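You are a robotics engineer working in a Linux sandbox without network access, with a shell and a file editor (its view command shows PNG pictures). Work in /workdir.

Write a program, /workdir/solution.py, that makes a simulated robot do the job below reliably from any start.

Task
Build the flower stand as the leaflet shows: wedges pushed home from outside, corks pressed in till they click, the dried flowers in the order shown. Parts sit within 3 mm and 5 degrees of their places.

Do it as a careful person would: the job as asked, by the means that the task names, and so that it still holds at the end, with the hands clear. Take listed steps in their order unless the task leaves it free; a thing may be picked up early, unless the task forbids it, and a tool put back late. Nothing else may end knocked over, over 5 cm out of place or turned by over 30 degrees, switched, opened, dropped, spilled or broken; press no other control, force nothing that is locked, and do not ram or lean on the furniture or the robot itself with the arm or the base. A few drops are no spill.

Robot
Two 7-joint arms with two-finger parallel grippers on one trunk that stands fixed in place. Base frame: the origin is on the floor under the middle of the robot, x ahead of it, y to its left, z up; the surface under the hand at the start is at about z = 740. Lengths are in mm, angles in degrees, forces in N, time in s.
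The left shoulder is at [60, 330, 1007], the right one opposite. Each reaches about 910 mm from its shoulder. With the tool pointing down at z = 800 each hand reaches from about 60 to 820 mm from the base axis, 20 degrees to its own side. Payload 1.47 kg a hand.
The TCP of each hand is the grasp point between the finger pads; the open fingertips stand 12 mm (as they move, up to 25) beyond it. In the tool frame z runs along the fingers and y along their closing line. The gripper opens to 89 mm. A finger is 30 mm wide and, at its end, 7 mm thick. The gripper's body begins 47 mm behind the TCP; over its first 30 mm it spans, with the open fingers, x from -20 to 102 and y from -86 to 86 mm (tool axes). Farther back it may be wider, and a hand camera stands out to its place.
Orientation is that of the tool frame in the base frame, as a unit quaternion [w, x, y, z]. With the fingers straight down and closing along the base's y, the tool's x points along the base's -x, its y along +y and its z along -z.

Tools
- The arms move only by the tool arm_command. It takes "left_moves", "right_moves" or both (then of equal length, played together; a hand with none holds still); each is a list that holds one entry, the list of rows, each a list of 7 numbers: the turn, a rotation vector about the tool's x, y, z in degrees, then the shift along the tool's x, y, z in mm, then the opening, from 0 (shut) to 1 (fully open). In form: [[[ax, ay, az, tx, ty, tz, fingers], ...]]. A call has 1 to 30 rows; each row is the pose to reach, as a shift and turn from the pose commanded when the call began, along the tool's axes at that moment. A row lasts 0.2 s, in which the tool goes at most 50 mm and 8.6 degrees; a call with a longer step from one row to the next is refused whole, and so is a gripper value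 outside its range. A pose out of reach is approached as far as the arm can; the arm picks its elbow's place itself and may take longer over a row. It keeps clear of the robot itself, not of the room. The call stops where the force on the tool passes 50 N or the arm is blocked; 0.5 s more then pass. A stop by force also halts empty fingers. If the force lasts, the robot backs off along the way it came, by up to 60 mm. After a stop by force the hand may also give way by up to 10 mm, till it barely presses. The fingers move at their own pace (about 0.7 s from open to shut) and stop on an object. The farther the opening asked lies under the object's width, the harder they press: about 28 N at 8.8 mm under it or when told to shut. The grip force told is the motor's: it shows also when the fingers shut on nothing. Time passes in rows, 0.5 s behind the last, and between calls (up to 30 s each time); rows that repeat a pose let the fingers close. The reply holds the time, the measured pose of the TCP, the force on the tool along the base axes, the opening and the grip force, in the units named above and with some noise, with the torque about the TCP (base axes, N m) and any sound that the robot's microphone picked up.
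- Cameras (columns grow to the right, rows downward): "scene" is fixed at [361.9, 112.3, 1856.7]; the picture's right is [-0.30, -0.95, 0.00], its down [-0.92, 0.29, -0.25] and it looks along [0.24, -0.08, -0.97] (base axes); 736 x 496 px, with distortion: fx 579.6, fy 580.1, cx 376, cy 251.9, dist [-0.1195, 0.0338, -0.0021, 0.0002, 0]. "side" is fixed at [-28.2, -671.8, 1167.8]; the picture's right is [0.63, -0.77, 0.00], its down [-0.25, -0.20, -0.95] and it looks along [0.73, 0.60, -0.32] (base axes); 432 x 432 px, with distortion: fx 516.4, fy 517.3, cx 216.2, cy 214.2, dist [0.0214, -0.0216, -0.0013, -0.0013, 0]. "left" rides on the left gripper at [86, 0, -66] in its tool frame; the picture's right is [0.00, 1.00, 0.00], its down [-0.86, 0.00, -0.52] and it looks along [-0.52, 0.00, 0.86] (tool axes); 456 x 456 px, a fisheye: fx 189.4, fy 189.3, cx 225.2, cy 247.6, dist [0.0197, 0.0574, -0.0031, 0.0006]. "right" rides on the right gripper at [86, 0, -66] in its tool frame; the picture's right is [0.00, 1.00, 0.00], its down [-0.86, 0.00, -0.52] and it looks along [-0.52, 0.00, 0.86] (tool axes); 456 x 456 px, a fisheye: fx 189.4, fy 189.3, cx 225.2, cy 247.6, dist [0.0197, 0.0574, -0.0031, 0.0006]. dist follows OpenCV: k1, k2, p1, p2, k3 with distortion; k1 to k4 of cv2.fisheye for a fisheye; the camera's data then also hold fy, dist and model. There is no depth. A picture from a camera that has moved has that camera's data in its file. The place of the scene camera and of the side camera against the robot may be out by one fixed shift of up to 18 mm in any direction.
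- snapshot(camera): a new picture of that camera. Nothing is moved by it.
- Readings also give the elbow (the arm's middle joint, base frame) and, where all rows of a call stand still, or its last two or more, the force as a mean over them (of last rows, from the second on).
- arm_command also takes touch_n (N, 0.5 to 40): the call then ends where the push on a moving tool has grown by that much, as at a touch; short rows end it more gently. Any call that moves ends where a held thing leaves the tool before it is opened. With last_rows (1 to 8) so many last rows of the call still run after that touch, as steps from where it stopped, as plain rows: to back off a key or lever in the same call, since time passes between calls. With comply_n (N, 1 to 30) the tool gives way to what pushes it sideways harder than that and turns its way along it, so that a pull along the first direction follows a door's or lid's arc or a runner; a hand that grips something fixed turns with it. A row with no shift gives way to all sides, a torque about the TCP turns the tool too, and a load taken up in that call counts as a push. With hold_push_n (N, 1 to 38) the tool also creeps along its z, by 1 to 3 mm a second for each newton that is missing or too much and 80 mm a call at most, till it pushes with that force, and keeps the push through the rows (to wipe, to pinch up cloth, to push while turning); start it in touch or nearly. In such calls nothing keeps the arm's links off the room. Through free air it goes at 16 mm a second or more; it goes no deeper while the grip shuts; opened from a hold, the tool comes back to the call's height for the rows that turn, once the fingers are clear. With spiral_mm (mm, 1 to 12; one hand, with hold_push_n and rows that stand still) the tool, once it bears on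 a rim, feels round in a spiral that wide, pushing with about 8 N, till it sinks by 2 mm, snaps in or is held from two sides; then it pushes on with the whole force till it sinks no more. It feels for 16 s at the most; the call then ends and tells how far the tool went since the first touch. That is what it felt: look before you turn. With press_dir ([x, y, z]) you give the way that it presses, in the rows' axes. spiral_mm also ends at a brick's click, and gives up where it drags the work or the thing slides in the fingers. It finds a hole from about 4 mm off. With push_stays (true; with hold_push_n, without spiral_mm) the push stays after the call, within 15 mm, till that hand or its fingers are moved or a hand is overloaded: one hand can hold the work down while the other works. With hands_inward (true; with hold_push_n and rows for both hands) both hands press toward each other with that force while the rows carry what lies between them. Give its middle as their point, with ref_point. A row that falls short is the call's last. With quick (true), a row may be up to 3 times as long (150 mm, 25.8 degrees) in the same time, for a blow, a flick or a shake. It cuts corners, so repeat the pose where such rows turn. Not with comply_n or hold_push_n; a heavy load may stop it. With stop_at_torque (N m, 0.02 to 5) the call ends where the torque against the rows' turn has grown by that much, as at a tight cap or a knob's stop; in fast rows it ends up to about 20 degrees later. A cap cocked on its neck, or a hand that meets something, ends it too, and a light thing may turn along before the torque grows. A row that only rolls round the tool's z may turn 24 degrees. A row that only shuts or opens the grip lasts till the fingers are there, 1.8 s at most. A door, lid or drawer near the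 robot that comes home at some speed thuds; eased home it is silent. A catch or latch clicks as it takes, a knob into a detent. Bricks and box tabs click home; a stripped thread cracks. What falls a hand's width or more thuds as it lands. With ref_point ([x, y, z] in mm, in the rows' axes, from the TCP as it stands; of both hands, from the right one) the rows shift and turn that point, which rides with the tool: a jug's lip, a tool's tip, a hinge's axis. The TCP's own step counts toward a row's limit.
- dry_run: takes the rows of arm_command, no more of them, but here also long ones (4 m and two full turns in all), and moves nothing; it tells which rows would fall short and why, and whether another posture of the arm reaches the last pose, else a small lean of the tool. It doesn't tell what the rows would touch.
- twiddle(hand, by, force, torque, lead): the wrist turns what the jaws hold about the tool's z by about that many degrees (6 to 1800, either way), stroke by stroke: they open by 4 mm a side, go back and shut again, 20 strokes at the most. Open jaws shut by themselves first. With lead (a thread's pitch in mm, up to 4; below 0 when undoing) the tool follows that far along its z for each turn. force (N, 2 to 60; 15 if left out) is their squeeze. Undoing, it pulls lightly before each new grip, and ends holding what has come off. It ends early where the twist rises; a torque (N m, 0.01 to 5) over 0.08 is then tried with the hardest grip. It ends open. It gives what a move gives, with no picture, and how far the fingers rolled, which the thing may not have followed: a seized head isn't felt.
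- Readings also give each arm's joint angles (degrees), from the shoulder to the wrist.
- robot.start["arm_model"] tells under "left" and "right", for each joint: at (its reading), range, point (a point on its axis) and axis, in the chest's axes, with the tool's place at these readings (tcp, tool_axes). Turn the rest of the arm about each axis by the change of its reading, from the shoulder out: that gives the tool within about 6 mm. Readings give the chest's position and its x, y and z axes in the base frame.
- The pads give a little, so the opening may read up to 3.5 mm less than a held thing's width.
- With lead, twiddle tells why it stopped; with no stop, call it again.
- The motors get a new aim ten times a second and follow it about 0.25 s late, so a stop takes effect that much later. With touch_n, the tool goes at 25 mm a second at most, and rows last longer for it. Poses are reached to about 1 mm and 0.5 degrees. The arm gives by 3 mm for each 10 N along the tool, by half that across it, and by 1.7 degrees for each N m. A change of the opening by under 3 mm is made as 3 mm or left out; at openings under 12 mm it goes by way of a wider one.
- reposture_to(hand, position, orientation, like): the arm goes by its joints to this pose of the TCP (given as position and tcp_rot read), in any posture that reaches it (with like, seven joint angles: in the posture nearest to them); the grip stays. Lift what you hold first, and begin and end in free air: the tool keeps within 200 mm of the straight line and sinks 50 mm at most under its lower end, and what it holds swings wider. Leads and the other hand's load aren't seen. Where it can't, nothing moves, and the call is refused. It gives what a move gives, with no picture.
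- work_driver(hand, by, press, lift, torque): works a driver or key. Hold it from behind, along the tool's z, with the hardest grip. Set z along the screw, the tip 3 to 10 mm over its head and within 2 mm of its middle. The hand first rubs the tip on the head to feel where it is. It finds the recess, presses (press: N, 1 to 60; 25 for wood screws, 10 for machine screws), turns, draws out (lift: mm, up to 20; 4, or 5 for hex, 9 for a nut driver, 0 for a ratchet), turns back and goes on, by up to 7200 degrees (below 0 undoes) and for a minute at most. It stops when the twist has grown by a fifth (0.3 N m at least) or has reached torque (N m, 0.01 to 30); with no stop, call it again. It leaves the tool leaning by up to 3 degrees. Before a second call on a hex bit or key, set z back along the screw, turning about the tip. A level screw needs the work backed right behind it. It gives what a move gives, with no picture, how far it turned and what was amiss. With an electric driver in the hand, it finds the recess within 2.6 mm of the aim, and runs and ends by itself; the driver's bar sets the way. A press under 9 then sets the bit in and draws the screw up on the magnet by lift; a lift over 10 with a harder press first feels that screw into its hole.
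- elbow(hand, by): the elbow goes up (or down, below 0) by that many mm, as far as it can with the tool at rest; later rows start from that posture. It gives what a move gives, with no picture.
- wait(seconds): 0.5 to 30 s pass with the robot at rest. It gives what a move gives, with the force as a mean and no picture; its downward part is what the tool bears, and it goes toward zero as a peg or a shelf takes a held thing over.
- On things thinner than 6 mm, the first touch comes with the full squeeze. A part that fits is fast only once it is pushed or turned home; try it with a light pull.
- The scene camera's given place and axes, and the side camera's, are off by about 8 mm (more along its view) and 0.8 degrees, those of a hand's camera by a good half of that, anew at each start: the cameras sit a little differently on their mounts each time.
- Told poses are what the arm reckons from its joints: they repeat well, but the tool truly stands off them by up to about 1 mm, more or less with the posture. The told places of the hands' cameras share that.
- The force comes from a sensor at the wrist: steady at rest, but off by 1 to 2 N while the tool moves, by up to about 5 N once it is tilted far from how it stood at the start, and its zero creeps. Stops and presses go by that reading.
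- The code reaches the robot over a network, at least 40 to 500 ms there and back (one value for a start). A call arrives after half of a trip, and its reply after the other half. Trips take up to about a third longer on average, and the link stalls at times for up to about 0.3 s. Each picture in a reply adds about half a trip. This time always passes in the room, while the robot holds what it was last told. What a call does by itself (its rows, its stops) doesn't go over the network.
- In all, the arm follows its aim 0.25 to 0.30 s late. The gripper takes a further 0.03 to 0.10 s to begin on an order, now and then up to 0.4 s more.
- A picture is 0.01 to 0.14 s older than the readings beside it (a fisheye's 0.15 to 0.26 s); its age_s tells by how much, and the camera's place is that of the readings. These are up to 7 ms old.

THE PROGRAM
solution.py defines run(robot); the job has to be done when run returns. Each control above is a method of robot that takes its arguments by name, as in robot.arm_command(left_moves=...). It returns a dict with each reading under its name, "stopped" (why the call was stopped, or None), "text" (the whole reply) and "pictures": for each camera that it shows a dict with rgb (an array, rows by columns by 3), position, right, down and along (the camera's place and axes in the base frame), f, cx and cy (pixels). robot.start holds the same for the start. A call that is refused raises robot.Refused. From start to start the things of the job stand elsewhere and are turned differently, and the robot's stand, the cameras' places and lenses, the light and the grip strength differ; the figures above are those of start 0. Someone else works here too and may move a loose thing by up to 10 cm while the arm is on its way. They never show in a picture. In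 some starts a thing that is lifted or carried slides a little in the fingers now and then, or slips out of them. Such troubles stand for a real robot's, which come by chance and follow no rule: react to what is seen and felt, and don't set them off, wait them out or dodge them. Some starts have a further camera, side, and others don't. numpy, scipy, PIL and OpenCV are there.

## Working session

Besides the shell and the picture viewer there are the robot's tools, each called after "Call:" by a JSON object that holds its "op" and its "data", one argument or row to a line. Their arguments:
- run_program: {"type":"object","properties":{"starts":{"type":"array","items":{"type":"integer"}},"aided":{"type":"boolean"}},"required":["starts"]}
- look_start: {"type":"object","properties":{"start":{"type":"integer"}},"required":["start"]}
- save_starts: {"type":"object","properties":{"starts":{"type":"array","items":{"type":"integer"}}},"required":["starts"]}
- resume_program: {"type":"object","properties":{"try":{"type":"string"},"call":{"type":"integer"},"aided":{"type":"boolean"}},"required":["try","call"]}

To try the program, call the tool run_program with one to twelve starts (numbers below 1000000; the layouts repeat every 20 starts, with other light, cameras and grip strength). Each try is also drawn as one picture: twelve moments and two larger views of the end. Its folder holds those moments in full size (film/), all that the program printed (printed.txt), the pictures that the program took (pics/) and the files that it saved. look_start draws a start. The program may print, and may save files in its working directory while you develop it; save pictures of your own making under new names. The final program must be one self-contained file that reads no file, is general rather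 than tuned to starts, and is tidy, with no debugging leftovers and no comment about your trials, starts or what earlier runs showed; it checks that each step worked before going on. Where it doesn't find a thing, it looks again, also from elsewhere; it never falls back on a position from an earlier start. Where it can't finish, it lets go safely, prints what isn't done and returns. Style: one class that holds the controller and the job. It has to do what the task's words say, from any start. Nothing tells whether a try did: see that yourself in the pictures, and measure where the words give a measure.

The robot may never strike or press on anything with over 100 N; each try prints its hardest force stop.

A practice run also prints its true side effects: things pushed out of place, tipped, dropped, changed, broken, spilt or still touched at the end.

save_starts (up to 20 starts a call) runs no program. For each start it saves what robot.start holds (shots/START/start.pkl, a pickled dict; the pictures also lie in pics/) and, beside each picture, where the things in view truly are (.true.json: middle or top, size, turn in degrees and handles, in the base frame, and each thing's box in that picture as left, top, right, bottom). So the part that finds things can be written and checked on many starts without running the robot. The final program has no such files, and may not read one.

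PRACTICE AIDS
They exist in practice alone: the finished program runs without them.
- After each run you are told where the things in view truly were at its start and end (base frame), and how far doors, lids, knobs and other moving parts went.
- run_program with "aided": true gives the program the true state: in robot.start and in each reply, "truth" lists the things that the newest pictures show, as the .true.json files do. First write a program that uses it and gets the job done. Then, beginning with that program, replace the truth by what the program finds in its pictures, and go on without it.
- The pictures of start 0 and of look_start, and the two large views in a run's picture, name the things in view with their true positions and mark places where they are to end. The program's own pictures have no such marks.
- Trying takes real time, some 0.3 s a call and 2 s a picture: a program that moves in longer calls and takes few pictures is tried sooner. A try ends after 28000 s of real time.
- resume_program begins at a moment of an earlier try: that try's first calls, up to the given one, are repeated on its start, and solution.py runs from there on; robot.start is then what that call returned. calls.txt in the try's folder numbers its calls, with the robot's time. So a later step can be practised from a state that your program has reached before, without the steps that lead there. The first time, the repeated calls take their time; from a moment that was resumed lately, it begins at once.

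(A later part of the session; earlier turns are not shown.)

Call:
{"op": "run_program", "data": {
  "starts": [61,62,63,68,72,73,74,75,76,77,78,79],
  "aided": true
}}

```text
start 61: the program ran to its end; ended at 1023 s after 459 calls; force stops 0; side effects: none; picture: runs/011_start61/film.png
truly, at the start (base frame, mm): stand plinth middle [657.0, 78.0, 751.0], turned 172.0 degrees; slate sign middle [500.0, -220.0, 763.0], turned -90.0 degrees; stepped post middle [520.0, 154.0, 748.0], turned -27.0 degrees; stepped post middle [578.0, 268.0, 802.0], turned 123.0 degrees; dark rail middle [560.0, 451.0, 761.0], turned 7.0 degrees; pale rail middle [569.0, 367.0, 761.0], turned 7.0 degrees; wedge middle [594.0, -178.0, 758.0], turned -75.0 degrees; wedge middle [630.0, -357.0, 750.0], turned 36.0 degrees; glass tube middle [657.0, -85.0, 786.0], turned -173.0 degrees; glass tube middle [555.0, -409.0, 752.0], turned 177.0 degrees; glass tube middle [635.0, -248.0, 794.0], turned -90.0 degrees; glass tube middle [458.0, -177.0, 786.0], turned 74.0 degrees; lavender stem middle [701.0, -247.0, 830.0], turned -90.0 degrees; billy button stem middle [701.0, -135.0, 819.0], turned -90.0 degrees; globe amaranth stem middle [701.0, -303.0, 820.0], turned -90.0 degrees; bunny tail stem middle [701.0, -191.0, 826.0], turned -90.0 degrees
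truly, at the end (base frame, mm): stand plinth middle [532.0, 74.0, 751.0], turned -63.0 degrees; slate sign middle [498.0, 57.0, 767.0], turned -63.0 degrees; stepped post middle [595.0, -11.0, 800.0], turned 117.0 degrees; stepped post middle [501.0, 175.0, 800.0], turned 117.0 degrees; dark rail middle [547.0, 82.0, 787.0], turned -63.0 degrees; pale rail middle [548.0, 82.0, 825.0], turned -63.0 degrees; wedge middle [597.0, -15.0, 840.0], turned -63.0 degrees; wedge middle [500.0, 178.0, 840.0], turned 117.0 degrees; glass tube middle [537.0, 102.0, 808.0], turned -158.0 degrees; glass tube middle [558.0, 63.0, 808.0], turned -64.0 degrees; glass tube middle [518.0, 142.0, 808.0], turned -92.0 degrees; glass tube middle [578.0, 23.0, 808.0], turned 106.0 degrees; lavender stem middle [519.0, 141.0, 848.0], turned -5.0 degrees; billy button stem middle [537.0, 101.0, 837.0], turned -68.0 degrees; globe amaranth stem middle [558.0, 63.0, 838.0], turned -71.0 degrees; bunny tail stem middle [578.0, 24.0, 844.0], turned -72.0 degrees
The flower stand is built.
t 1023.2 setbacks 1

start 62: the program ran to its end; ended at 838 s after 400 calls; force stops 0; side effects: stand flower3 broken; picture: runs/011_start62/film.png
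truly, at the start (base frame, mm): stand plinth middle [610.0, -82.0, 751.0], turned -173.0 degrees; slate sign middle [550.0, -320.0, 763.0], turned -90.0 degrees; stepped post middle [547.0, 112.0, 794.0], turned -162.0 degrees; stepped post middle [601.0, 184.0, 802.0], turned 82.0 degrees; dark rail middle [628.0, 370.0, 761.0], turned 0.0 degrees; pale rail middle [628.0, 285.0, 761.0], turned 0.0 degrees; wedge middle [505.0, -387.0, 750.0], turned 53.0 degrees; wedge middle [576.0, -374.0, 758.0], turned -99.0 degrees; glass tube middle [649.0, -241.0, 794.0], turned 57.0 degrees; glass tube middle [685.0, -292.0, 794.0], turned -90.0 degrees; glass tube middle [648.0, -359.0, 794.0], turned 124.0 degrees; glass tube middle [675.0, -455.0, 786.0], turned 91.0 degrees; lavender stem middle [752.0, -346.0, 830.0], turned -90.0 degrees; billy button stem middle [751.0, -234.0, 819.0], turned -90.0 degrees; globe amaranth stem middle [751.0, -402.0, 820.0], turned -90.0 degrees; bunny tail stem middle [752.0, -290.0, 826.0], turned -90.0 degrees
truly, at the end (base frame, mm): stand plinth middle [583.0, -20.0, 751.0], turned -68.0 degrees; slate sign middle [548.0, -34.0, 767.0], turned 113.0 degrees; stepped post middle [639.0, -109.0, 800.0], turned -68.0 degrees; stepped post middle [560.0, 83.0, 800.0], turned 112.0 degrees; dark rail middle [600.0, -12.0, 787.0], turned -68.0 degrees; pale rail middle [600.0, -13.0, 825.0], turned -68.0 degrees; wedge middle [560.0, 87.0, 840.0], turned 112.0 degrees; wedge middle [641.0, -112.0, 840.0], turned -68.0 degrees; glass tube middle [592.0, 8.0, 808.0], turned 116.0 degrees; glass tube middle [575.0, 49.0, 808.0], turned -28.0 degrees; glass tube middle [625.0, -74.0, 808.0], turned 170.0 degrees; glass tube middle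 [608.0, -33.0, 808.0], turned 130.0 degrees; lavender stem middle [574.0, 48.0, 848.0], turned -25.0 degrees; billy button stem middle [592.0, 7.0, 837.0], turned 7.0 degrees; globe amaranth stem middle [609.0, -33.0, 838.0], turned -61.0 degrees; bunny tail stem middle [625.0, -73.0, 844.0], turned -43.0 degrees
The flower stand is built.
t 837.5 setbacks 0

start 63: the program ran to its end; ended at 1075 s after 531 calls; force stops 0; side effects: none; picture: runs/011_start63/film.png
truly, at the start (base frame, mm): stand plinth middle [622.0, -47.0, 751.0], turned -3.0 degrees; slate sign middle [500.0, -370.0, 763.0], turned -90.0 degrees; stepped post middle [628.0, 161.0, 802.0], turned 160.0 degrees; stepped post middle [528.0, 67.0, 794.0], turned 131.0 degrees; dark rail middle [581.0, 312.0, 761.0], turned 7.0 degrees; pale rail middle [592.0, 228.0, 761.0], turned 7.0 degrees; wedge middle [453.0, -269.0, 745.0], turned 59.0 degrees; wedge middle [466.0, -316.0, 757.0], turned 162.0 degrees; glass tube middle [698.0, -237.0, 786.0], turned -180.0 degrees; glass tube middle [521.0, -288.0, 794.0], turned 121.0 degrees; glass tube middle [535.0, -348.0, 794.0], turned 146.0 degrees; glass tube middle [660.0, -489.0, 794.0], turned 26.0 degrees; lavender stem middle [702.0, -396.0, 830.0], turned -90.0 degrees; billy button stem middle [701.0, -284.0, 819.0], turned -90.0 degrees; globe amaranth stem middle [701.0, -452.0, 820.0], turned -90.0 degrees; bunny tail stem middle [702.0, -340.0, 826.0], turned -90.0 degrees
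truly, at the end (base frame, mm): stand plinth middle [513.0, -71.0, 751.0], turned -80.0 degrees; slate sign middle [475.0, -77.0, 767.0], turned 101.0 degrees; stepped post middle [513.0, 35.0, 800.0], turned 100.0 degrees; stepped post middle [549.0, -170.0, 800.0], turned 100.0 degrees; dark rail middle [531.0, -67.0, 787.0], turned -80.0 degrees; pale rail middle [532.0, -68.0, 825.0], turned -80.0 degrees; wedge middle [550.0, -174.0, 840.0], turned -80.0 degrees; wedge middle [512.0, 38.0, 840.0], turned 100.0 degrees; glass tube middle [543.0, -132.0, 808.0], turned -158.0 degrees; glass tube middle [535.0, -89.0, 808.0], turned -146.0 degrees; glass tube middle [527.0, -46.0, 808.0], turned -174.0 degrees; glass tube middle [520.0, -2.0, 808.0], turned 90.0 degrees; lavender stem middle [520.0, -3.0, 848.0], turned 16.0 degrees; billy button stem middle [529.0, -46.0, 837.0], turned 100.0 degrees; globe amaranth stem middle [536.0, -90.0, 838.0], turned -47.0 degrees; bunny tail stem middle [543.0, -132.0, 844.0], turned -58.0 degrees
The flower stand is built.
t 1075.4 setbacks 1

start 68: the program ran to its end; ended at 1058 s after 456 calls; force stops 0; side effects: none; picture: runs/011_start68/film.png
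truly, at the start (base frame, mm): stand plinth middle [569.0, 44.0, 751.0], turned -154.0 degrees; slate sign middle [500.0, -220.0, 763.0], turned -90.0 degrees; stepped post middle [488.0, 258.0, 802.0], turned 151.0 degrees; stepped post middle [542.0, 253.0, 802.0], turned -179.0 degrees; dark rail middle [562.0, 458.0, 761.0], turned 1.0 degrees; pale rail middle [563.0, 373.0, 761.0], turned 1.0 degrees; wedge middle [461.0, -182.0, 755.0], turned 167.0 degrees; wedge middle [501.0, -358.0, 743.0], turned -159.0 degrees; glass tube middle [592.0, -110.0, 794.0], turned 69.0 degrees; glass tube middle [722.0, -88.0, 786.0], turned 31.0 degrees; glass tube middle [549.0, -86.0, 786.0], turned -96.0 degrees; glass tube middle [744.0, -306.0, 786.0], turned -163.0 degrees; lavender stem middle [702.0, -246.0, 830.0], turned -90.0 degrees; billy button stem middle [701.0, -134.0, 819.0], turned -90.0 degrees; globe amaranth stem middle [701.0, -302.0, 820.0], turned -90.0 degrees; bunny tail stem middle [701.0, -190.0, 826.0], turned -90.0 degrees
truly, at the end (base frame, mm): stand plinth middle [509.0, 56.0, 751.0], turned -72.0 degrees; slate sign middle [472.0, 43.0, 767.0], turned -72.0 degrees; stepped post middle [559.0, -38.0, 800.0], turned 108.0 degrees; stepped post middle [493.0, 160.0, 800.0], turned -72.0 degrees; dark rail middle [526.0, 61.0, 787.0], turned 108.0 degrees; pale rail middle [526.0, 61.0, 825.0], turned 109.0 degrees; wedge middle [492.0, 163.0, 840.0], turned 108.0 degrees; wedge middle [560.0, -41.0, 840.0], turned -72.0 degrees; glass tube middle [534.0, 39.0, 808.0], turned 171.0 degrees; glass tube middle [519.0, 82.0, 808.0], turned 48.0 degrees; glass tube middle [506.0, 124.0, 808.0], turned -75.0 degrees; glass tube middle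 [548.0, -2.0, 808.0], turned -32.0 degrees; lavender stem middle [506.0, 123.0, 848.0], turned -159.0 degrees; billy button stem middle [519.0, 83.0, 837.0], turned 30.0 degrees; globe amaranth stem middle [535.0, 40.0, 838.0], turned -45.0 degrees; bunny tail stem middle [548.0, -1.0, 844.0], turned -28.0 degrees
The flower stand is built.
t 1057.4 setbacks 1

start 72: the program ran to its end; ended at 1452 s after 618 calls; force stops 0; side effects: none; picture: runs/011_start72/film.png
truly, at the start (base frame, mm): stand plinth middle [661.0, -113.0, 751.0], turned 167.0 degrees; slate sign middle [500.0, -370.0, 763.0], turned -90.0 degrees; stepped post middle [626.0, -4.0, 760.0], turned 79.0 degrees; stepped post middle [528.0, 0.0, 748.0], turned 166.0 degrees; dark rail middle [611.0, 287.0, 761.0], turned 3.0 degrees; pale rail middle [614.0, 202.0, 761.0], turned 3.0 degrees; wedge middle [449.0, -356.0, 743.0], turned -55.0 degrees; wedge middle [446.0, -489.0, 743.0], turned 61.0 degrees; glass tube middle [742.0, -362.0, 786.0], turned 166.0 degrees; glass tube middle [752.0, -552.0, 753.0], turned -160.0 degrees; glass tube middle [625.0, -189.0, 763.0], turned 122.0 degrees; glass tube middle [536.0, -504.0, 786.0], turned 41.0 degrees; lavender stem middle [702.0, -396.0, 830.0], turned -90.0 degrees; billy button stem middle [701.0, -284.0, 819.0], turned -90.0 degrees; globe amaranth stem middle [701.0, -452.0, 820.0], turned -90.0 degrees; bunny tail stem middle [702.0, -340.0, 826.0], turned -90.0 degrees
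truly, at the end (base frame, mm): stand plinth middle [519.0, -82.0, 751.0], turned -77.0 degrees; slate sign middle [482.0, -91.0, 767.0], turned 104.0 degrees; stepped post middle [513.0, 23.0, 800.0], turned -77.0 degrees; stepped post middle [561.0, -179.0, 800.0], turned 103.0 degrees; dark rail middle [538.0, -78.0, 787.0], turned -77.0 degrees; pale rail middle [537.0, -78.0, 825.0], turned -77.0 degrees; wedge middle [512.0, 29.0, 840.0], turned 103.0 degrees; wedge middle [562.0, -182.0, 840.0], turned -77.0 degrees; glass tube middle [553.0, -142.0, 808.0], turned -109.0 degrees; glass tube middle [522.0, -14.0, 808.0], turned 67.0 degrees; glass tube middle [533.0, -57.0, 808.0], turned 122.0 degrees; glass tube middle [543.0, -100.0, 808.0], turned 126.0 degrees; lavender stem middle [523.0, -15.0, 848.0], turned -161.0 degrees; billy button stem middle [532.0, -57.0, 837.0], turned 42.0 degrees; globe amaranth stem middle [543.0, -100.0, 838.0], turned -66.0 degrees; bunny tail stem middle [553.0, -142.0, 844.0], turned -37.0 degrees
The flower stand is built.
t 1451.7 setbacks 2

start 73: the program ran to its end; ended at 1226 s after 555 calls; force stops 0; side effects: none; picture: runs/011_start73/film.png
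truly, at the start (base frame, mm): stand plinth middle [642.0, -78.0, 751.0], turned 52.0 degrees; slate sign middle [500.0, -370.0, 763.0], turned -90.0 degrees; stepped post middle [531.0, 151.0, 803.0], turned -92.0 degrees; stepped post middle [703.0, 168.0, 802.0], turned 117.0 degrees; dark rail middle [601.0, 314.0, 761.0], turned -2.0 degrees; pale rail middle [598.0, 229.0, 761.0], turned -2.0 degrees; wedge middle [528.0, -303.0, 758.0], turned 74.0 degrees; wedge middle [456.0, -504.0, 750.0], turned -8.0 degrees; glass tube middle [612.0, -547.0, 752.0], turned -4.0 degrees; glass tube middle [739.0, -236.0, 786.0], turned -176.0 degrees; glass tube middle [720.0, -187.0, 752.0], turned 177.0 degrees; glass tube middle [528.0, -204.0, 753.0], turned -169.0 degrees; lavender stem middle [702.0, -396.0, 830.0], turned -90.0 degrees; billy button stem middle [701.0, -284.0, 819.0], turned -90.0 degrees; globe amaranth stem middle [701.0, -452.0, 820.0], turned -90.0 degrees; bunny tail stem middle [702.0, -340.0, 826.0], turned -90.0 degrees
truly, at the end (base frame, mm): stand plinth middle [571.0, -53.0, 751.0], turned -62.0 degrees; slate sign middle [537.0, -70.0, 767.0], turned 118.0 degrees; stepped post middle [537.0, 48.0, 800.0], turned 118.0 degrees; stepped post middle [636.0, -135.0, 800.0], turned 118.0 degrees; dark rail middle [587.0, -43.0, 787.0], turned -62.0 degrees; pale rail middle [586.0, -44.0, 825.0], turned -62.0 degrees; wedge middle [535.0, 50.0, 840.0], turned 118.0 degrees; wedge middle [638.0, -139.0, 840.0], turned -61.0 degrees; glass tube middle [597.0, -63.0, 808.0], turned 163.0 degrees; glass tube middle [618.0, -101.0, 808.0], turned 113.0 degrees; glass tube middle [556.0, 14.0, 808.0], turned 15.0 degrees; glass tube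 middle [576.0, -24.0, 808.0], turned 170.0 degrees; lavender stem middle [556.0, 15.0, 848.0], turned -17.0 degrees; billy button stem middle [576.0, -25.0, 837.0], turned 40.0 degrees; globe amaranth stem middle [598.0, -63.0, 838.0], turned -24.0 degrees; bunny tail stem middle [618.0, -101.0, 844.0], turned -50.0 degrees
The flower stand is built.
t 1226.5 setbacks 2

start 74: the program ran to its end; ended at 1018 s after 464 calls; force stops 0; side effects: none; picture: runs/011_start74/film.png
truly, at the start (base frame, mm): stand plinth middle [612.0, 89.0, 751.0], turned 87.0 degrees; slate sign middle [500.0, -220.0, 763.0], turned -90.0 degrees; stepped post middle [539.0, 336.0, 802.0], turned 81.0 degrees; stepped post middle [691.0, 190.0, 748.0], turned 135.0 degrees; dark rail middle [591.0, 470.0, 761.0], turned -7.0 degrees; pale rail middle [581.0, 386.0, 761.0], turned -7.0 degrees; wedge middle [459.0, -284.0, 755.0], turned 29.0 degrees; wedge middle [466.0, -354.0, 750.0], turned 143.0 degrees; glass tube middle [599.0, -185.0, 794.0], turned 132.0 degrees; glass tube middle [532.0, -181.0, 794.0], turned -96.0 degrees; glass tube middle [560.0, -354.0, 786.0], turned -40.0 degrees; glass tube middle [635.0, -304.0, 794.0], turned -90.0 degrees; lavender stem middle [702.0, -246.0, 830.0], turned -90.0 degrees; billy button stem middle [701.0, -134.0, 819.0], turned -90.0 degrees; globe amaranth stem middle [701.0, -302.0, 820.0], turned -90.0 degrees; bunny tail stem middle [701.0, -190.0, 826.0], turned -90.0 degrees
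truly, at the end (base frame, mm): stand plinth middle [537.0, 69.0, 751.0], turned -53.0 degrees; slate sign middle [507.0, 46.0, 767.0], turned -53.0 degrees; stepped post middle [615.0, -3.0, 800.0], turned -53.0 degrees; stepped post middle [490.0, 163.0, 800.0], turned 127.0 degrees; dark rail middle [553.0, 80.0, 787.0], turned -53.0 degrees; pale rail middle [553.0, 79.0, 825.0], turned -53.0 degrees; wedge middle [488.0, 165.0, 840.0], turned 127.0 degrees; wedge middle [618.0, -7.0, 840.0], turned -53.0 degrees; glass tube middle [566.0, 62.0, 808.0], turned 45.0 degrees; glass tube middle [540.0, 98.0, 808.0], turned -75.0 degrees; glass tube middle [513.0, 132.0, 808.0], turned -32.0 degrees; glass tube middle [593.0, 27.0, 808.0], turned -83.0 degrees; lavender stem middle [514.0, 131.0, 848.0], turned 3.0 degrees; billy button stem middle [540.0, 97.0, 837.0], turned -41.0 degrees; globe amaranth stem middle [566.0, 62.0, 838.0], turned -60.0 degrees; bunny tail stem middle [592.0, 27.0, 844.0], turned -109.0 degrees
The flower stand is built.
t 1017.7 setbacks 1

start 75: the program ran to its end; ended at 1291 s after 522 calls; force stops 0; side effects: none; picture: runs/011_start75/film.png
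truly, at the start (base frame, mm): stand plinth middle [624.0, 178.0, 751.0], turned 160.0 degrees; slate sign middle [500.0, -170.0, 763.0], turned -90.0 degrees; stepped post middle [488.0, 341.0, 802.0], turned 167.0 degrees; stepped post middle [714.0, 334.0, 802.0], turned 143.0 degrees; dark rail middle [589.0, 502.0, 761.0], turned 2.0 degrees; pale rail middle [592.0, 417.0, 761.0], turned 2.0 degrees; wedge middle [614.0, -30.0, 743.0], turned 26.0 degrees; wedge middle [460.0, -282.0, 743.0], turned 90.0 degrees; glass tube middle [457.0, -227.0, 786.0], turned -161.0 degrees; glass tube middle [589.0, -353.0, 753.0], turned -4.0 degrees; glass tube middle [457.0, -175.0, 786.0], turned 146.0 degrees; glass tube middle [704.0, -303.0, 786.0], turned -84.0 degrees; lavender stem middle [702.0, -196.0, 830.0], turned -90.0 degrees; billy button stem middle [701.0, -84.0, 819.0], turned -90.0 degrees; globe amaranth stem middle [701.0, -252.0, 820.0], turned -90.0 degrees; bunny tail stem middle [701.0, -140.0, 826.0], turned -90.0 degrees
truly, at the end (base frame, mm): stand plinth middle [538.0, 79.0, 751.0], turned -57.0 degrees; slate sign middle [506.0, 58.0, 767.0], turned -57.0 degrees; stepped post middle [610.0, 2.0, 800.0], turned -57.0 degrees; stepped post middle [496.0, 176.0, 800.0], turned 123.0 degrees; dark rail middle [553.0, 89.0, 787.0], turned -57.0 degrees; pale rail middle [553.0, 90.0, 825.0], turned -57.0 degrees; wedge middle [494.0, 179.0, 840.0], turned 123.0 degrees; wedge middle [612.0, 0.0, 840.0], turned -57.0 degrees; glass tube middle [589.0, 34.0, 808.0], turned -93.0 degrees; glass tube middle [565.0, 71.0, 808.0], turned 117.0 degrees; glass tube middle [541.0, 107.0, 808.0], turned -166.0 degrees; glass tube middle [517.0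, 144.0, 808.0], turned -33.0 degrees; lavender stem middle [517.0, 145.0, 848.0], turned -31.0 degrees; billy button stem middle [540.0, 107.0, 837.0], turned -7.0 degrees; globe amaranth stem middle [565.0, 70.0, 838.0], turned -8.0 degrees; bunny tail stem middle [589.0, 35.0, 844.0], turned -46.0 degrees
The flower stand is built.
t 1291.3 setbacks 0

start 76: the program ran to its end; ended at 1150 s after 524 calls; force stops 0; side effects: none; picture: runs/011_start76/film.png
truly, at the start (base frame, mm): stand plinth middle [574.0, -19.0, 751.0], turned -160.0 degrees; slate sign middle [500.0, -270.0, 763.0], turned -90.0 degrees; stepped post middle [594.0, 216.0, 802.0], turned 108.0 degrees; stepped post middle [715.0, 197.0, 802.0], turned 74.0 degrees; dark rail middle [651.0, 384.0, 761.0], turned -15.0 degrees; pale rail middle [630.0, 302.0, 761.0], turned -15.0 degrees; wedge middle [461.0, -198.0, 755.0], turned -144.0 degrees; wedge middle [456.0, -173.0, 747.0], turned -31.0 degrees; glass tube middle [723.0, -402.0, 786.0], turned -152.0 degrees; glass tube middle [550.0, -454.0, 753.0], turned -179.0 degrees; glass tube middle [690.0, -441.0, 753.0], turned -179.0 degrees; glass tube middle [743.0, -317.0, 786.0], turned -169.0 degrees; lavender stem middle [702.0, -297.0, 830.0], turned -90.0 degrees; billy button stem middle [702.0, -185.0, 819.0], turned -90.0 degrees; globe amaranth stem middle [702.0, -353.0, 820.0], turned -90.0 degrees; bunny tail stem middle [702.0, -241.0, 826.0], turned -90.0 degrees
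truly, at the end (base frame, mm): stand plinth middle [510.0, 67.0, 751.0], turned -77.0 degrees; slate sign middle [473.0, 59.0, 767.0], turned -77.0 degrees; stepped post middle [551.0, -30.0, 800.0], turned -77.0 degrees; stepped post middle [503.0, 172.0, 800.0], turned 103.0 degrees; dark rail middle [527.0, 71.0, 787.0], turned -77.0 degrees; pale rail middle [527.0, 71.0, 825.0], turned -77.0 degrees; wedge middle [553.0, -36.0, 840.0], turned -76.0 degrees; wedge middle [502.0, 177.0, 840.0], turned 103.0 degrees; glass tube middle [513.0, 136.0, 808.0], turned 6.0 degrees; glass tube middle [532.0, 50.0, 808.0], turned -156.0 degrees; glass tube middle [522.0, 93.0, 808.0], turned -27.0 degrees; glass tube middle [543.0, 6.0, 808.0], turned -93.0 degrees; lavender stem middle [512.0, 135.0, 848.0], turned -157.0 degrees; billy button stem middle [523.0, 92.0, 837.0], turned 67.0 degrees; globe amaranth stem middle [532.0, 50.0, 838.0], turned -86.0 degrees; bunny tail stem middle [543.0, 6.0, 844.0], turned -50.0 degrees
The flower stand is built.
t 1149.6 setbacks 3

start 77: the program ran to its end; ended at 1049 s after 498 calls; force stops 0; side effects: none; picture: runs/011_start77/film.png
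truly, at the start (base frame, mm): stand plinth middle [651.0, 73.0, 751.0], turned 17.0 degrees; slate sign middle [550.0, -220.0, 763.0], turned -90.0 degrees; stepped post middle [857.0, 255.0, 748.0], turned -1.0 degrees; stepped post middle [670.0, 261.0, 802.0], turned 159.0 degrees; dark rail middle [650.0, 425.0, 761.0], turned 0.0 degrees; pale rail middle [650.0, 340.0, 761.0], turned 0.0 degrees; wedge middle [706.0, -91.0, 750.0], turned 175.0 degrees; wedge middle [574.0, -237.0, 758.0], turned -94.0 degrees; glass tube middle [601.0, -88.0, 786.0], turned 131.0 degrees; glass tube middle [540.0, -85.0, 786.0], turned -165.0 degrees; glass tube middle [791.0, -344.0, 786.0], turned -93.0 degrees; glass tube middle [667.0, -397.0, 752.0], turned -4.0 degrees; lavender stem middle [752.0, -246.0, 830.0], turned -90.0 degrees; billy button stem middle [751.0, -134.0, 819.0], turned -90.0 degrees; globe amaranth stem middle [751.0, -302.0, 820.0], turned -90.0 degrees; bunny tail stem middle [751.0, -190.0, 826.0], turned -90.0 degrees
truly, at the end (base frame, mm): stand plinth middle [538.0, 97.0, 751.0], turned -57.0 degrees; slate sign middle [506.0, 76.0, 767.0], turned -56.0 degrees; stepped post middle [610.0, 19.0, 800.0], turned -57.0 degrees; stepped post middle [496.0, 193.0, 800.0], turned 123.0 degrees; dark rail middle [553.0, 107.0, 787.0], turned -57.0 degrees; pale rail middle [553.0, 107.0, 825.0], turned -57.0 degrees; wedge middle [612.0, 16.0, 840.0], turned -56.0 degrees; wedge middle [494.0, 197.0, 840.0], turned 123.0 degrees; glass tube middle [541.0, 125.0, 808.0], turned 141.0 degrees; glass tube middle [565.0, 88.0, 808.0], turned -147.0 degrees; glass tube middle [516.0, 162.0, 808.0], turned -14.0 degrees; glass tube middle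 [589.0, 52.0, 808.0], turned -74.0 degrees; lavender stem middle [515.0, 161.0, 848.0], turned -95.0 degrees; billy button stem middle [540.0, 125.0, 837.0], turned -29.0 degrees; globe amaranth stem middle [565.0, 88.0, 838.0], turned -53.0 degrees; bunny tail stem middle [588.0, 51.0, 844.0], turned -61.0 degrees
The flower stand is built.
t 1049.0 setbacks 2

start 78: the program ran to its end; ended at 896 s after 413 calls; force stops 0; side effects: none; picture: runs/011_start78/film.png
truly, at the start (base frame, mm): stand plinth middle [712.0, 25.0, 751.0], turned 115.0 degrees; slate sign middle [500.0, -270.0, 763.0], turned -90.0 degrees; stepped post middle [462.0, 223.0, 802.0], turned 81.0 degrees; stepped post middle [811.0, 228.0, 758.0], turned -86.0 degrees; dark rail middle [578.0, 396.0, 761.0], turned -1.0 degrees; pale rail middle [576.0, 311.0, 761.0], turned -1.0 degrees; wedge middle [494.0, -132.0, 754.0], turned -79.0 degrees; wedge middle [454.0, -325.0, 754.0], turned 21.0 degrees; glass tube middle [598.0, -198.0, 794.0], turned -127.0 degrees; glass tube middle [522.0, -190.0, 794.0], turned -64.0 degrees; glass tube middle [635.0, -298.0, 794.0], turned -90.0 degrees; glass tube middle [497.0, -453.0, 753.0], turned 0.0 degrees; lavender stem middle [702.0, -296.0, 830.0], turned -90.0 degrees; billy button stem middle [701.0, -184.0, 819.0], turned -90.0 degrees; globe amaranth stem middle [701.0, -352.0, 820.0], turned -90.0 degrees; bunny tail stem middle [702.0, -240.0, 826.0], turned -90.0 degrees
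truly, at the end (base frame, mm): stand plinth middle [539.0, 31.0, 751.0], turned -48.0 degrees; slate sign middle [511.0, 6.0, 767.0], turned -48.0 degrees; stepped post middle [623.0, -33.0, 800.0], turned 132.0 degrees; stepped post middle [483.0, 120.0, 800.0], turned 132.0 degrees; dark rail middle [554.0, 43.0, 787.0], turned -48.0 degrees; pale rail middle [554.0, 43.0, 825.0], turned -48.0 degrees; wedge middle [626.0, -36.0, 840.0], turned -47.0 degrees; wedge middle [481.0, 122.0, 840.0], turned 133.0 degrees; glass tube middle [510.0, 92.0, 808.0], turned -111.0 degrees; glass tube middle [569.0, 27.0, 808.0], turned -74.0 degrees; glass tube middle [599.0, -5.0, 808.0], turned -96.0 degrees; glass tube middle [539.0, 59.0, 808.0], turned -95.0 degrees; lavender stem middle [508.0, 92.0, 848.0], turned -89.0 degrees; billy button stem middle [539.0, 59.0, 837.0], turned 13.0 degrees; globe amaranth stem middle [569.0, 28.0, 838.0], turned -85.0 degrees; bunny tail stem middle [599.0, -4.0, 844.0], turned -49.0 degrees
The flower stand is built.
t 895.5 setbacks 0

start 79: the program ran to its end; ended at 1195 s after 540 calls; force stops 0; side effects: none; picture: runs/011_start79/film.png
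truly, at the start (base frame, mm): stand plinth middle [656.0, 94.0, 751.0], turned 166.0 degrees; slate sign middle [500.0, -170.0, 763.0], turned -90.0 degrees; stepped post middle [622.0, 292.0, 802.0], turned 21.0 degrees; stepped post middle [733.0, 258.0, 802.0], turned -176.0 degrees; dark rail middle [643.0, 434.0, 761.0], turned -12.0 degrees; pale rail middle [625.0, 351.0, 761.0], turned -12.0 degrees; wedge middle [451.0, -166.0, 743.0], turned -69.0 degrees; wedge middle [497.0, -219.0, 758.0], turned 167.0 degrees; glass tube middle [595.0, -282.0, 794.0], turned 140.0 degrees; glass tube middle [635.0, -142.0, 794.0], turned -90.0 degrees; glass tube middle [635.0, -198.0, 794.0], turned -90.0 degrees; glass tube middle [744.0, -293.0, 786.0], turned 172.0 degrees; lavender stem middle [701.0, -197.0, 830.0], turned -90.0 degrees; billy button stem middle [701.0, -85.0, 819.0], turned -90.0 degrees; globe amaranth stem middle [701.0, -253.0, 820.0], turned -90.0 degrees; bunny tail stem middle [701.0, -141.0, 826.0], turned -90.0 degrees
truly, at the end (base frame, mm): stand plinth middle [470.0, 72.0, 751.0], turned -97.0 degrees; slate sign middle [500.0, -177.0, 763.0], turned -89.0 degrees; stepped post middle [475.0, -34.0, 800.0], turned 83.0 degrees; stepped post middle [500.0, 172.0, 800.0], turned 83.0 degrees; dark rail middle [488.0, 69.0, 787.0], turned -97.0 degrees; pale rail middle [488.0, 68.0, 825.0], turned 83.0 degrees; wedge middle [501.0, 176.0, 840.0], turned 83.0 degrees; wedge middle [474.0, -38.0, 840.0], turned -97.0 degrees; glass tube middle [485.0, 46.0, 808.0], turned 166.0 degrees; glass tube middle [480.0, 3.0, 808.0], turned -178.0 degrees; glass tube middle [497.0, 134.0, 808.0], turned -41.0 degrees; glass tube middle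 [491.0, 91.0, 808.0], turned 137.0 degrees; lavender stem middle [497.0, 134.0, 848.0], turned 168.0 degrees; billy button stem middle [490.0, 90.0, 837.0], turned -67.0 degrees; globe amaranth stem middle [485.0, 46.0, 838.0], turned -33.0 degrees; bunny tail stem middle [479.0, 3.0, 844.0], turned -72.0 degrees
Not done: sign (debug time limit).
t 1195.1 setbacks 12
```

```bash
cd /workdir; cat lg.py; for s in 61 62 63 68 72 73 74 75 76 77 78 79; do echo "== $s"; grep -E "SETBACK|REFUSED|CRASH" runs/011_start$s/log.txt | cut -c1-160; done
```

```text
#!/usr/bin/env python3
"""lg.py run start t0 t1 [nocalls]"""
import sys,re,glob
run,s,t0,t1=sys.argv[1:5]; q='q' in sys.argv[5:]; J='j' in sys.argv[5:]
f=glob.glob(f'/workdir/runs/{int(run):03d}_*{s}/log.txt') if run!='m' else [f'/workdir/tmp/mock{s}/log.txt']
f=[x for x in f if re.search(r'(start|mock)%s/'%s,x)][0]
last=None;keep=''
for l in open(f):
    try: t=float(l.split()[0])
    except Exception: print(l.rstrip()); continue
    if not float(t0)<=t<=float(t1): continue
    l=re.sub(r'\s+',' ',l.strip()); l=l.replace('[ ','[').replace(' ]',']')
    b=l.split(' ',1)[1]
    if b.startswith('keep'): keep='k'+b.split()[1]+' '; continue
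    if b.startswith('laid out') and 'fill -' in b: continue
    if b.startswith('#'):
        if q: continue
        if ' look ' in b: b=b.replace(' look ','L')[:-3 if 'left' in b else -4]; print(b,end=' '); continue
        b=re.sub(r'stopped in row (\d+) \(\w+ hand\): the force on the tool changed.*',r'TOUCH\1',b)
        if not J: b=re.sub(r' J \[[^\]]*\]','',b)
        m=re.search(r' F \[([^\]]*)\]',b)
        if m and max(abs(float(x)) for x in m.group(1).split(','))<1.5: b=b.replace(m.group(0),'')
        m=re.search(r' T \[([^\]]*)\]',b)
        if m and 'T' not in sys.argv[5:]: b=b.replace(m.group(0),'')
        b=b.replace('touch_n=','t').replace('rows','r').replace('lean ','l')
    else:
        b=re.sub(r' \w+ 0\.00/0\b','',b)
        b=keep+b; keep=''
    print(('%.0f '%t if t!=last else ' ')+b[:int(__import__('os').environ.get('W',230))]); last=t
== 61
 688.9 SETBACK the cork is not where it was
== 62
== 63
 708.1 SETBACK the cork does not go in
== 68
 137.1 SETBACK the dark rail slipped out of the fingers
== 72
 674.6 SETBACK there is no clear way
1091.3 SETBACK the cork is not where it was
== 73
 656.5 REFUSED right [ 724. -151.  962.] [ 566. -139.  934.] [ 11.  55.  13.  36. -11.  90. -68.] [ 36.  43.  -0.  68. -33. 104.  34.] 2
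 800.2 SETBACK the cork slipped out of the fingers
 901.7 SETBACK the cork is not where it was
== 74
 587.9 SETBACK the cork is not where it was
== 75
== 76
 858.5 SETBACK the stand is not to be made out
 871.0 SETBACK the stand or the load has moved
 878.7 SETBACK the stand or the load has moved
== 77
 249.2 SETBACK the pale rail has turned in the fingers
 255.5 SETBACK the pale rail slipped out of the fingers
== 78
== 79
 430.4 SETBACK the tube is not where it was
 512.6 SETBACK the tube is not where it was
 534.8 SETBACK the tube is not where it was
 635.8 SETBACK the cork is not where it was
 701.5 SETBACK the cork is not where it was
 810.2 SETBACK no way was found to move the cork
 834.8 SETBACK no way was found to move the cork
 857.8 SETBACK no way was found to move the cork
 879.6 SETBACK no way was found to move the cork
1154.0 SETBACK the sign is not where it was
1184.3 SETBACK the sign is not where it was
1184.3 SETBACK debug time limit
```

View /workdir/runs/011_start62/film.png

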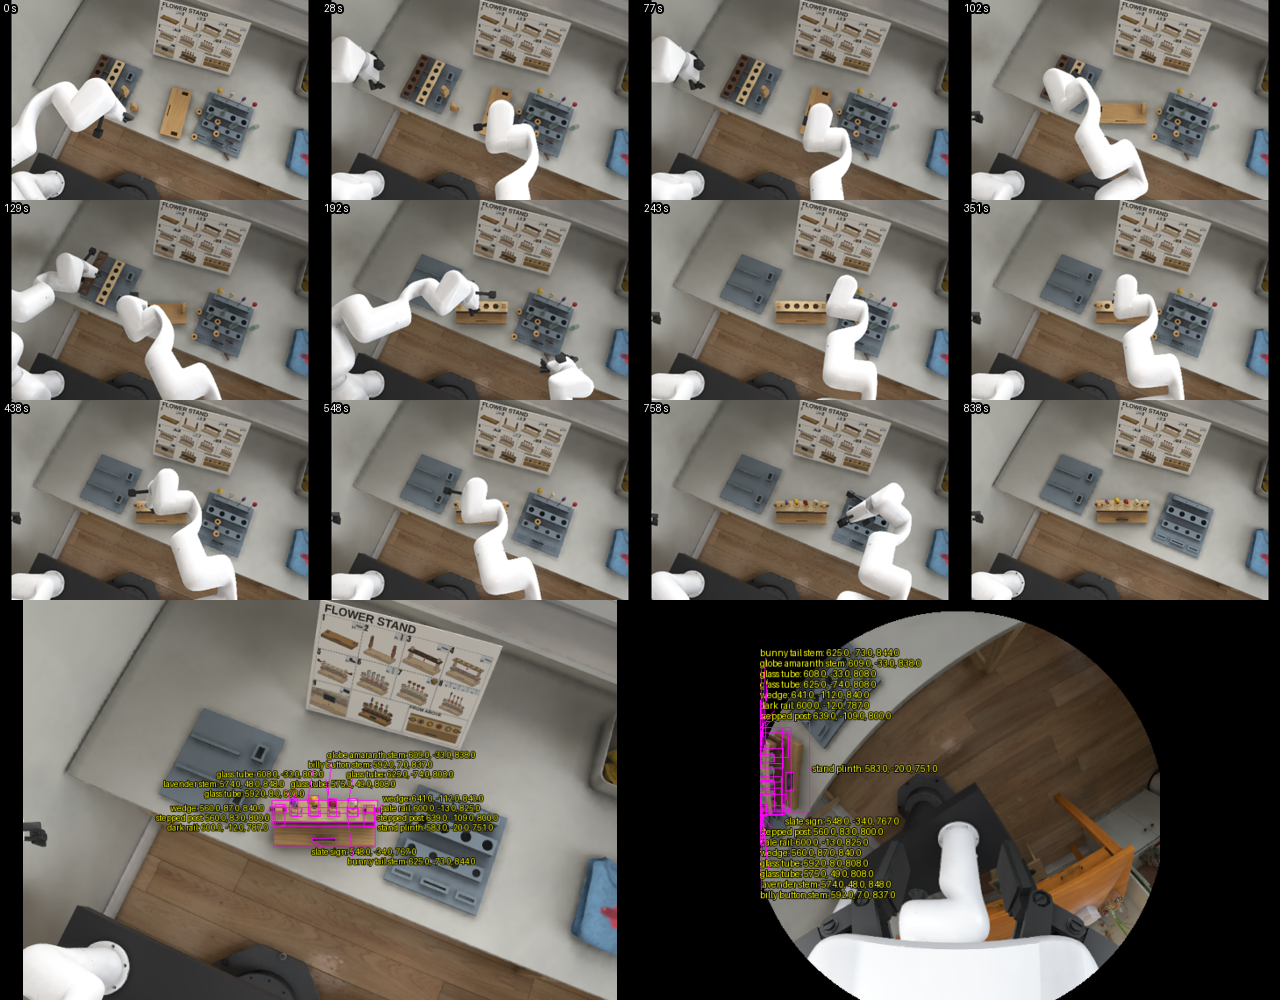

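```bash
cd /workdir; ls runs/011_start62; cat runs/011_start62/printed.txt | tail -5 | cut -c1-600; grep -n "PLAN" runs/011_start62/log.txt | cut -c1-140 | tail -8; W=170 ./lg.py 11 62 665 800
```

```text
calls.txt
film
film.png
kept.pkl
log.txt
pics
printed.txt
solution.py
The flower stand is built.
t 837.5 setbacks 0
472: 467.9 PLAN cork right seat 3 cost 1.2 grasp 0  [ 657. -185.  751.] 
510: 513.1 PLAN cork right seat 0 cost 1.1 grasp 4  [ 585. -300.  759.] 
547: 552.5 PLAN cork right seat 2 cost 5.4 grasp 4  [ 643. -286.  759.] 
588: 597.0 PLAN lavender right seat 0 cost 20.1 grasp 2  [ 752. -345.  890.] 
621: 633.9 PLAN billy button left seat 0 cost 9.8 grasp 2  [ 753. -234.  879.] 
662: 678.3 PLAN globe amaranth right seat 0 cost 6.6 grasp 2  [ 752. -402.  879.] 
705: 723.2 PLAN bunny tail right seat 0 cost 3.4 grasp 2  [ 753. -290.  886.] 
736: 753.6 PLAN sign right seat 0 cost 10.0 grasp 2  [ 550. -320.  763.] 
665 #318 l r3 [529. 30.9 982.1] l75 w 2.6
#319Ll  k68 sight skipped 0
667 #320 l r3 [576.7 -7.6 981.8] l75 w 2.6
668 #321 l r3 [575.8 -6.1 975.5] l75 w 2.6
673 #322 l r18 t3 [576.1 -7.1 889.4] l75 w 2.6
 lowered billy button left 0.5 [0. 0. 0.]
674 #323 l r1 [576.1 -7.1 889.5] l75 w 12.2
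675 #324 l r1 [576.1 -7.1 889.5] l75 w 17.9
676 #325 l r1 [576.1 -7.1 889.5] l75 w 22.7
678 #326 l r7 [540.9 -52.9 904.7] l75 w 28.8
#327Ll  k69 sight 0.55 0.51 moved 1.2 plin 0.58/15 pale 0.48/74 dark 0.43/26 post 0.44/53 post 0.63/38 lave 0.39/47 bill 0.45/42 tube 0.07/6 tube 0.20/17 tube 0.16/12 cork 0.69/5
 sight plinth (577.9 -19.8 751.2) y-68 t0L ERR[-0.1 -1.8 0.2 y0 t0] | wedge (634.9 -112.2 840.4) y-68 t0L ERR[-0.1 -1.2 0.4 y-0 t0]
 check bill 0.45/0.61
 PLAN globe amaranth right seat 0 cost 6.6 grasp 2 [752. -402. 879.]
685 #328 r r24 [724.9 -473.6 869.8] l73 F [-1.6, 0.6, -0.7] w 16.3
#329Lr  k70 confirm globe amaranth edges 0.51 fill 0.82 moved 0.1
 confirm globe amaranth (750.8 -403.5 819.8) y-111 t1 ERR[-0.2 -1.5 -0.2 y0 t-1]
688 #330 r r12 t3 [744.6 -420.5 853.1] l74 F [-1.7, 0.4, -0.8] w 16.3
690 #331 r r1 [744.5 -420.6 853.2] l74 F [-1.5, 0.4, -0.7] w 2.6
691 #332 r r5 [744.4 -420.2 899.] l74 F [-1.6, 0.4, -0.6] w 2.6
695 #333 l r15 [564. 231.5 1023.2] l49 w 28.8
699 #334 l r15 [259.3 458.3 1080.9] l0 w 28.8
704 #335 r r21 [610.5 -51.2 983.8] l75 F [-3.3, -1.2, -1.4] w 2.6
#336Lr  k71 sight skipped 9
706 #337 r r3 [555.2 -74.1 983.1] l75 F [-3.2, -1.1, -1.3] w 2.6
#338Lr  k72 sight 0.39 0.41 moved 2.1 pale 0.50/43 dark 0.28/3 post 0.30/19 lave 0.51/48 bill 0.41/36 tube 0.28/8 cork 0.40/22 cork 0.35/4 cork 0.37/34 wedg 0.12/11 glob 0.13/33
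 sight plinth (579.4 -18.3 751.0) y-68 t0L ERR[1.4 -0.3 0.0 y0 t0] | globe amaranth (548.0 -56.4 950.1) y-68 t0 ERR[1.0 -1.4 0.1 y0 t0]
708 #339 r r3 [610.7 -50.6 984.8] l75 F [-3.3, -1.1, -1.0] w 2.6
708 #340 r r1 [611.5 -49.7 981.9] l75 F [-3.4, -1.0, -1.3] w 2.6
#341Lr  k73 sight skipped 10
710 #342 r r3 [555.9 -73. 981.6] l75 F [-3.3, -1.1, -1.2] w 2.6
#343Lr  k74 sight 0.42 0.40 moved 0.5 pale 0.48/46 dark 0.27/3 post 0.29/20 lave 0.47/48 bill 0.41/36 tube 0.24/8 cork 0.40/22 cork 0.33/4 cork 0.38/35 wedg 0.18/11 glob 0.11/33
 sight plinth (579.7 -18.7 751.0) y-68 t0L ERR[1.7 -0.7 0.0 y0 t0] | globe amaranth (548.6 -55.7 948.5) y-68 t0 ERR[0.6 -1.7 0.5 y0 t-1]
712 #344 r r3 [611. -48.8 981.7] l75 F [-3.3, -0.9, -1.4] w 2.6
713 #345 r r3 [612.5 -49.8 975.5] l75 F [-3.1, -0.7, -1.4] w 2.6
718 #346 r r18 t3 [612.2 -49.5 889.] l75 F [-3.2, -1.1, -1.4] w 2.6
 lowered globe amaranth left 0.3 [0. 0. 0.]
719 #347 r r1 [612.1 -49.5 889.] l75 F [-3.4, -1.1, -1.4] w 12.2
720 #348 r r1 [612.1 -49.6 889.] l75 F [-3.3, -0.9, -1.4] w 16.0
721 #349 r r1 [612.1 -49.6 889.] l75 F [-3.3, -1.1, -1.4] w 21.1
723 #350 r r7 [634. -104. 905.] l75 F [-2.9, -1.2, -1.3] w 25.3
#351Lr  k75 sight 0.54 0.51 moved 0.8 plin 0.76/47 pale 0.68/82 post 0.08/2 post 0.50/23 lave 0.63/34 bill 0.19/36 glob 0.41/44 tube 0.12/9 tube 0.24/14 tube 0.31/13 tube 0.12/9 
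 sight plinth (579.3 -19.3 751.2) y-68 t0L ERR[1.3 -1.3 0.2 y-0 t0] | wedge (636.1 -111.8 840.4) y-68 t0L ERR[1.1 -0.8 0.4 y-0 t0]
 check glob 0.41/0.69
 PLAN bunny tail right seat 0 cost 3.4 grasp 2 [753. -290. 886.]
728 #352 r r16 [729.7 -363.2 870.8] l74 F [-1.7, 0.2, -0.6] w 16.0
#353Lr  k76 confirm bunny tail edges 0.40 fill 0.63 moved 0.2
 confirm bunny tail (750.7 -290.7 825.8) y-108 t2 ERR[0.7 -1.7 -0.2 y0 t-0]
732 #354 r r12 t3 [745.1 -307.5 854.5] l74 F [-1.8, 0.0, -0.8] w 16.0
733 #355 r r1 [745.1 -307.7 854.4] l73 F [-1.7, 0.3, -0.7] w 2.9
734 #356 r r5 [744.6 -307.4 899.5] l74 F [-1.5, 0.2, -0.8] w 2.6
738 #357 r r16 [629.6 -91.4 982.9] l75 F [-3.1, -1.1, -1.2] w 2.6
#358Lr  k77 sight skipped 33
740 #359 r r3 [573.6 -114. 983.4] l75 F [-3.1, -0.8, -1.4] w 2.6
#360Lr  k78 sight 0.45 0.43 moved 0.9 plin 0.10/2 pale 0.52/60 dark 0.28/9 post 0.27/14 lave 0.47/51 bill 0.52/40 glob 0.50/40 tube 0.09/6 tube 0.15/8 cork 0.23/2 cork 0.40/34 co
 sight plinth (579.3 -18.4 751.0) y-68 t0L ERR[1.3 -0.4 0.0 y0 t0] | bunny tail (566.7 -96.8 955.2) y-68 t0 ERR[0.7 -0.8 0.2 y0 t0]
742 #361 r r3 [628.9 -91. 982.1] l75 F [-3.2, -1.1, -1.5] w 2.6
744 #362 r r3 [628.1 -89.2 976.5] l75 F [-3.2, -1.3, -1.4] w 2.6
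748 #363 r r18 t3 [628.3 -90.3 889.2] l75 F [-3.0, -1.3, -1.1] w 2.6
 lowered bunny tail left 0.6 [0. 0. 0.]
749 #364 r r1 [628.3 -90.3 889.4] l75 F [-2.9, -1.2, -1.1] w 14.4
750 #365 r r1 [628.3 -90.3 889.4] l75 F [-3.0, -1.3, -1.1] w 15.4
751 #366 r r1 [628.3 -90.3 889.4] l75 F [-2.9, -1.3, -1.2] w 19.5
754 #367 r r7 [650.3 -144.1 905.] l75 F [-3.1, -1.1, -1.3] w 25.0
#368Lr  k79 sight 0.54 0.50 moved 0.4 plin 0.77/98 pale 0.68/107 dark 0.33/11 post 0.19/2 post 0.43/39 lave 0.60/35 bill 0.52/34 glob 0.24/26 bunn 0.28/43 tube 0.30/12 tube 0.02/
 sight plinth (578.9 -18.3 751.2) y-68 t0L ERR[0.9 -0.3 0.2 y-0 t0] | wedge (636.3 -112.6 840.3) y-68 t0L ERR[1.3 -1.6 0.3 y0 t0]
 check bunn 0.28/0.43
 PLAN sign right seat 0 cost 10.0 grasp 2 [550. -320. 763.]
758 #369 r r14 [593.5 -226.7 888.3] l37 F [-1.9, -1.0, -0.4] w 65.9
762 #370 r r14 [573.4 -319.7 842.9] l20 w 65.9
#371Lr  k80 confirm sign edges 0.61 fill 0.73 moved 0.9
 confirm sign (549.3 -320.4 762.8) y91 t0L ERR[0.3 -0.4 -0.2 y1 t0]
766 #372 r r13 t3 [551.1 -320.8 786.1] l20 w 65.9
767 #373 r r1 [551. -320.4 786.4] l20 w 56.0
769 #374 r r5 [550.9 -320.7 831.7] l20 w 56.0
770 #375 r r5 [551.6 -321.7 931.4] l20 w 56.0
773 #376 r repost [577.3 -196.8 912.5] l2 w 56.0
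775 #377 r repost [541.5 -33.4 934.6] l20 w 56.0
777 #378 r r6 [542.6 -32. 809.3] l20 w 56.0
#379Lr  k81 slid 0.58 0.60 [-3.3 -1.5 2.4] [-5.2 -0.1 0.]
 sight 0.63 0.61 moved 0.9 plin 0.69/179 pale 0.48/23 dark 0.59/117 post 0.53/40 post 0.60/33 tube 0.36/6 tube 0.21/9 tube 0.28/17 tube 0.25/7 sign 0.58/47
 sight plinth (578.4 -17.5 751.3) y-68 t0L ERR[0.4 0.5 0.3 y0 t0] | sign (544.6 -31.0 786.2) y-68 t1L ERR[0.6 0.0 0.2 y0 t1]
780 #380 r r3 [541.8 -32.9 803.] l20 w 56.0
781 #381 r r4 t5 [541.7 -32.6 800.7] l20 w 56.0 TOUCH3
782 #382 r r3 t7 [542.3 -32.7 800.5] l20 w 56.0 TOUCH3
 lowered sign left 13.0 [0. 0. 0.]
783 #383 r r1 [541.2 -33.4 809.3] l20 w 56.0
#384Lr  k82 slid 0.61 0.62 [0.3 0.2 -0.3] [-0.8 -0. 0.]
 sight 0.62 0.60 moved 0.7 plin 0.68/178 pale 0.36/15 dark 0.59/116 post 0.54/37 post 0.61/33 tube 0.25/4 tube 0.15/10 tube 0.22/18 tube 0.20/6 sign 0.61/47
 sight plinth (578.7 -18.2 751.4) y-68 t0L ERR[0.7 -0.2 0.4 y-0 t0] | sign (543.1 -32.5 786.3) y-68 t0L ERR[0.1 -0.5 0.3 y0 t0]
786 #385 r r3 [542.6 -33.3 802.5] l20 w 56.0
787 #386 r r4 t5 [542.4 -33. 800.8] l20 w 56.0 TOUCH3
788 #387 r r3 t7 [542.5 -32.4 800.5] l20 w 56.0 TOUCH3
798 #388 r r4 hold_push_n=7 spiral_mm=3 [547. -35.5 790.4] l20 F [1.2, 1.0, 1.9] w 56.0 stopped in row 4 (right hand): it sank and bears again, or is held from two sides; the
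798 #389 r r1 [546.6 -35.6 793.1] l20 w 56.0
 lowered sign left 5.7 [0. 0. 0.]
```

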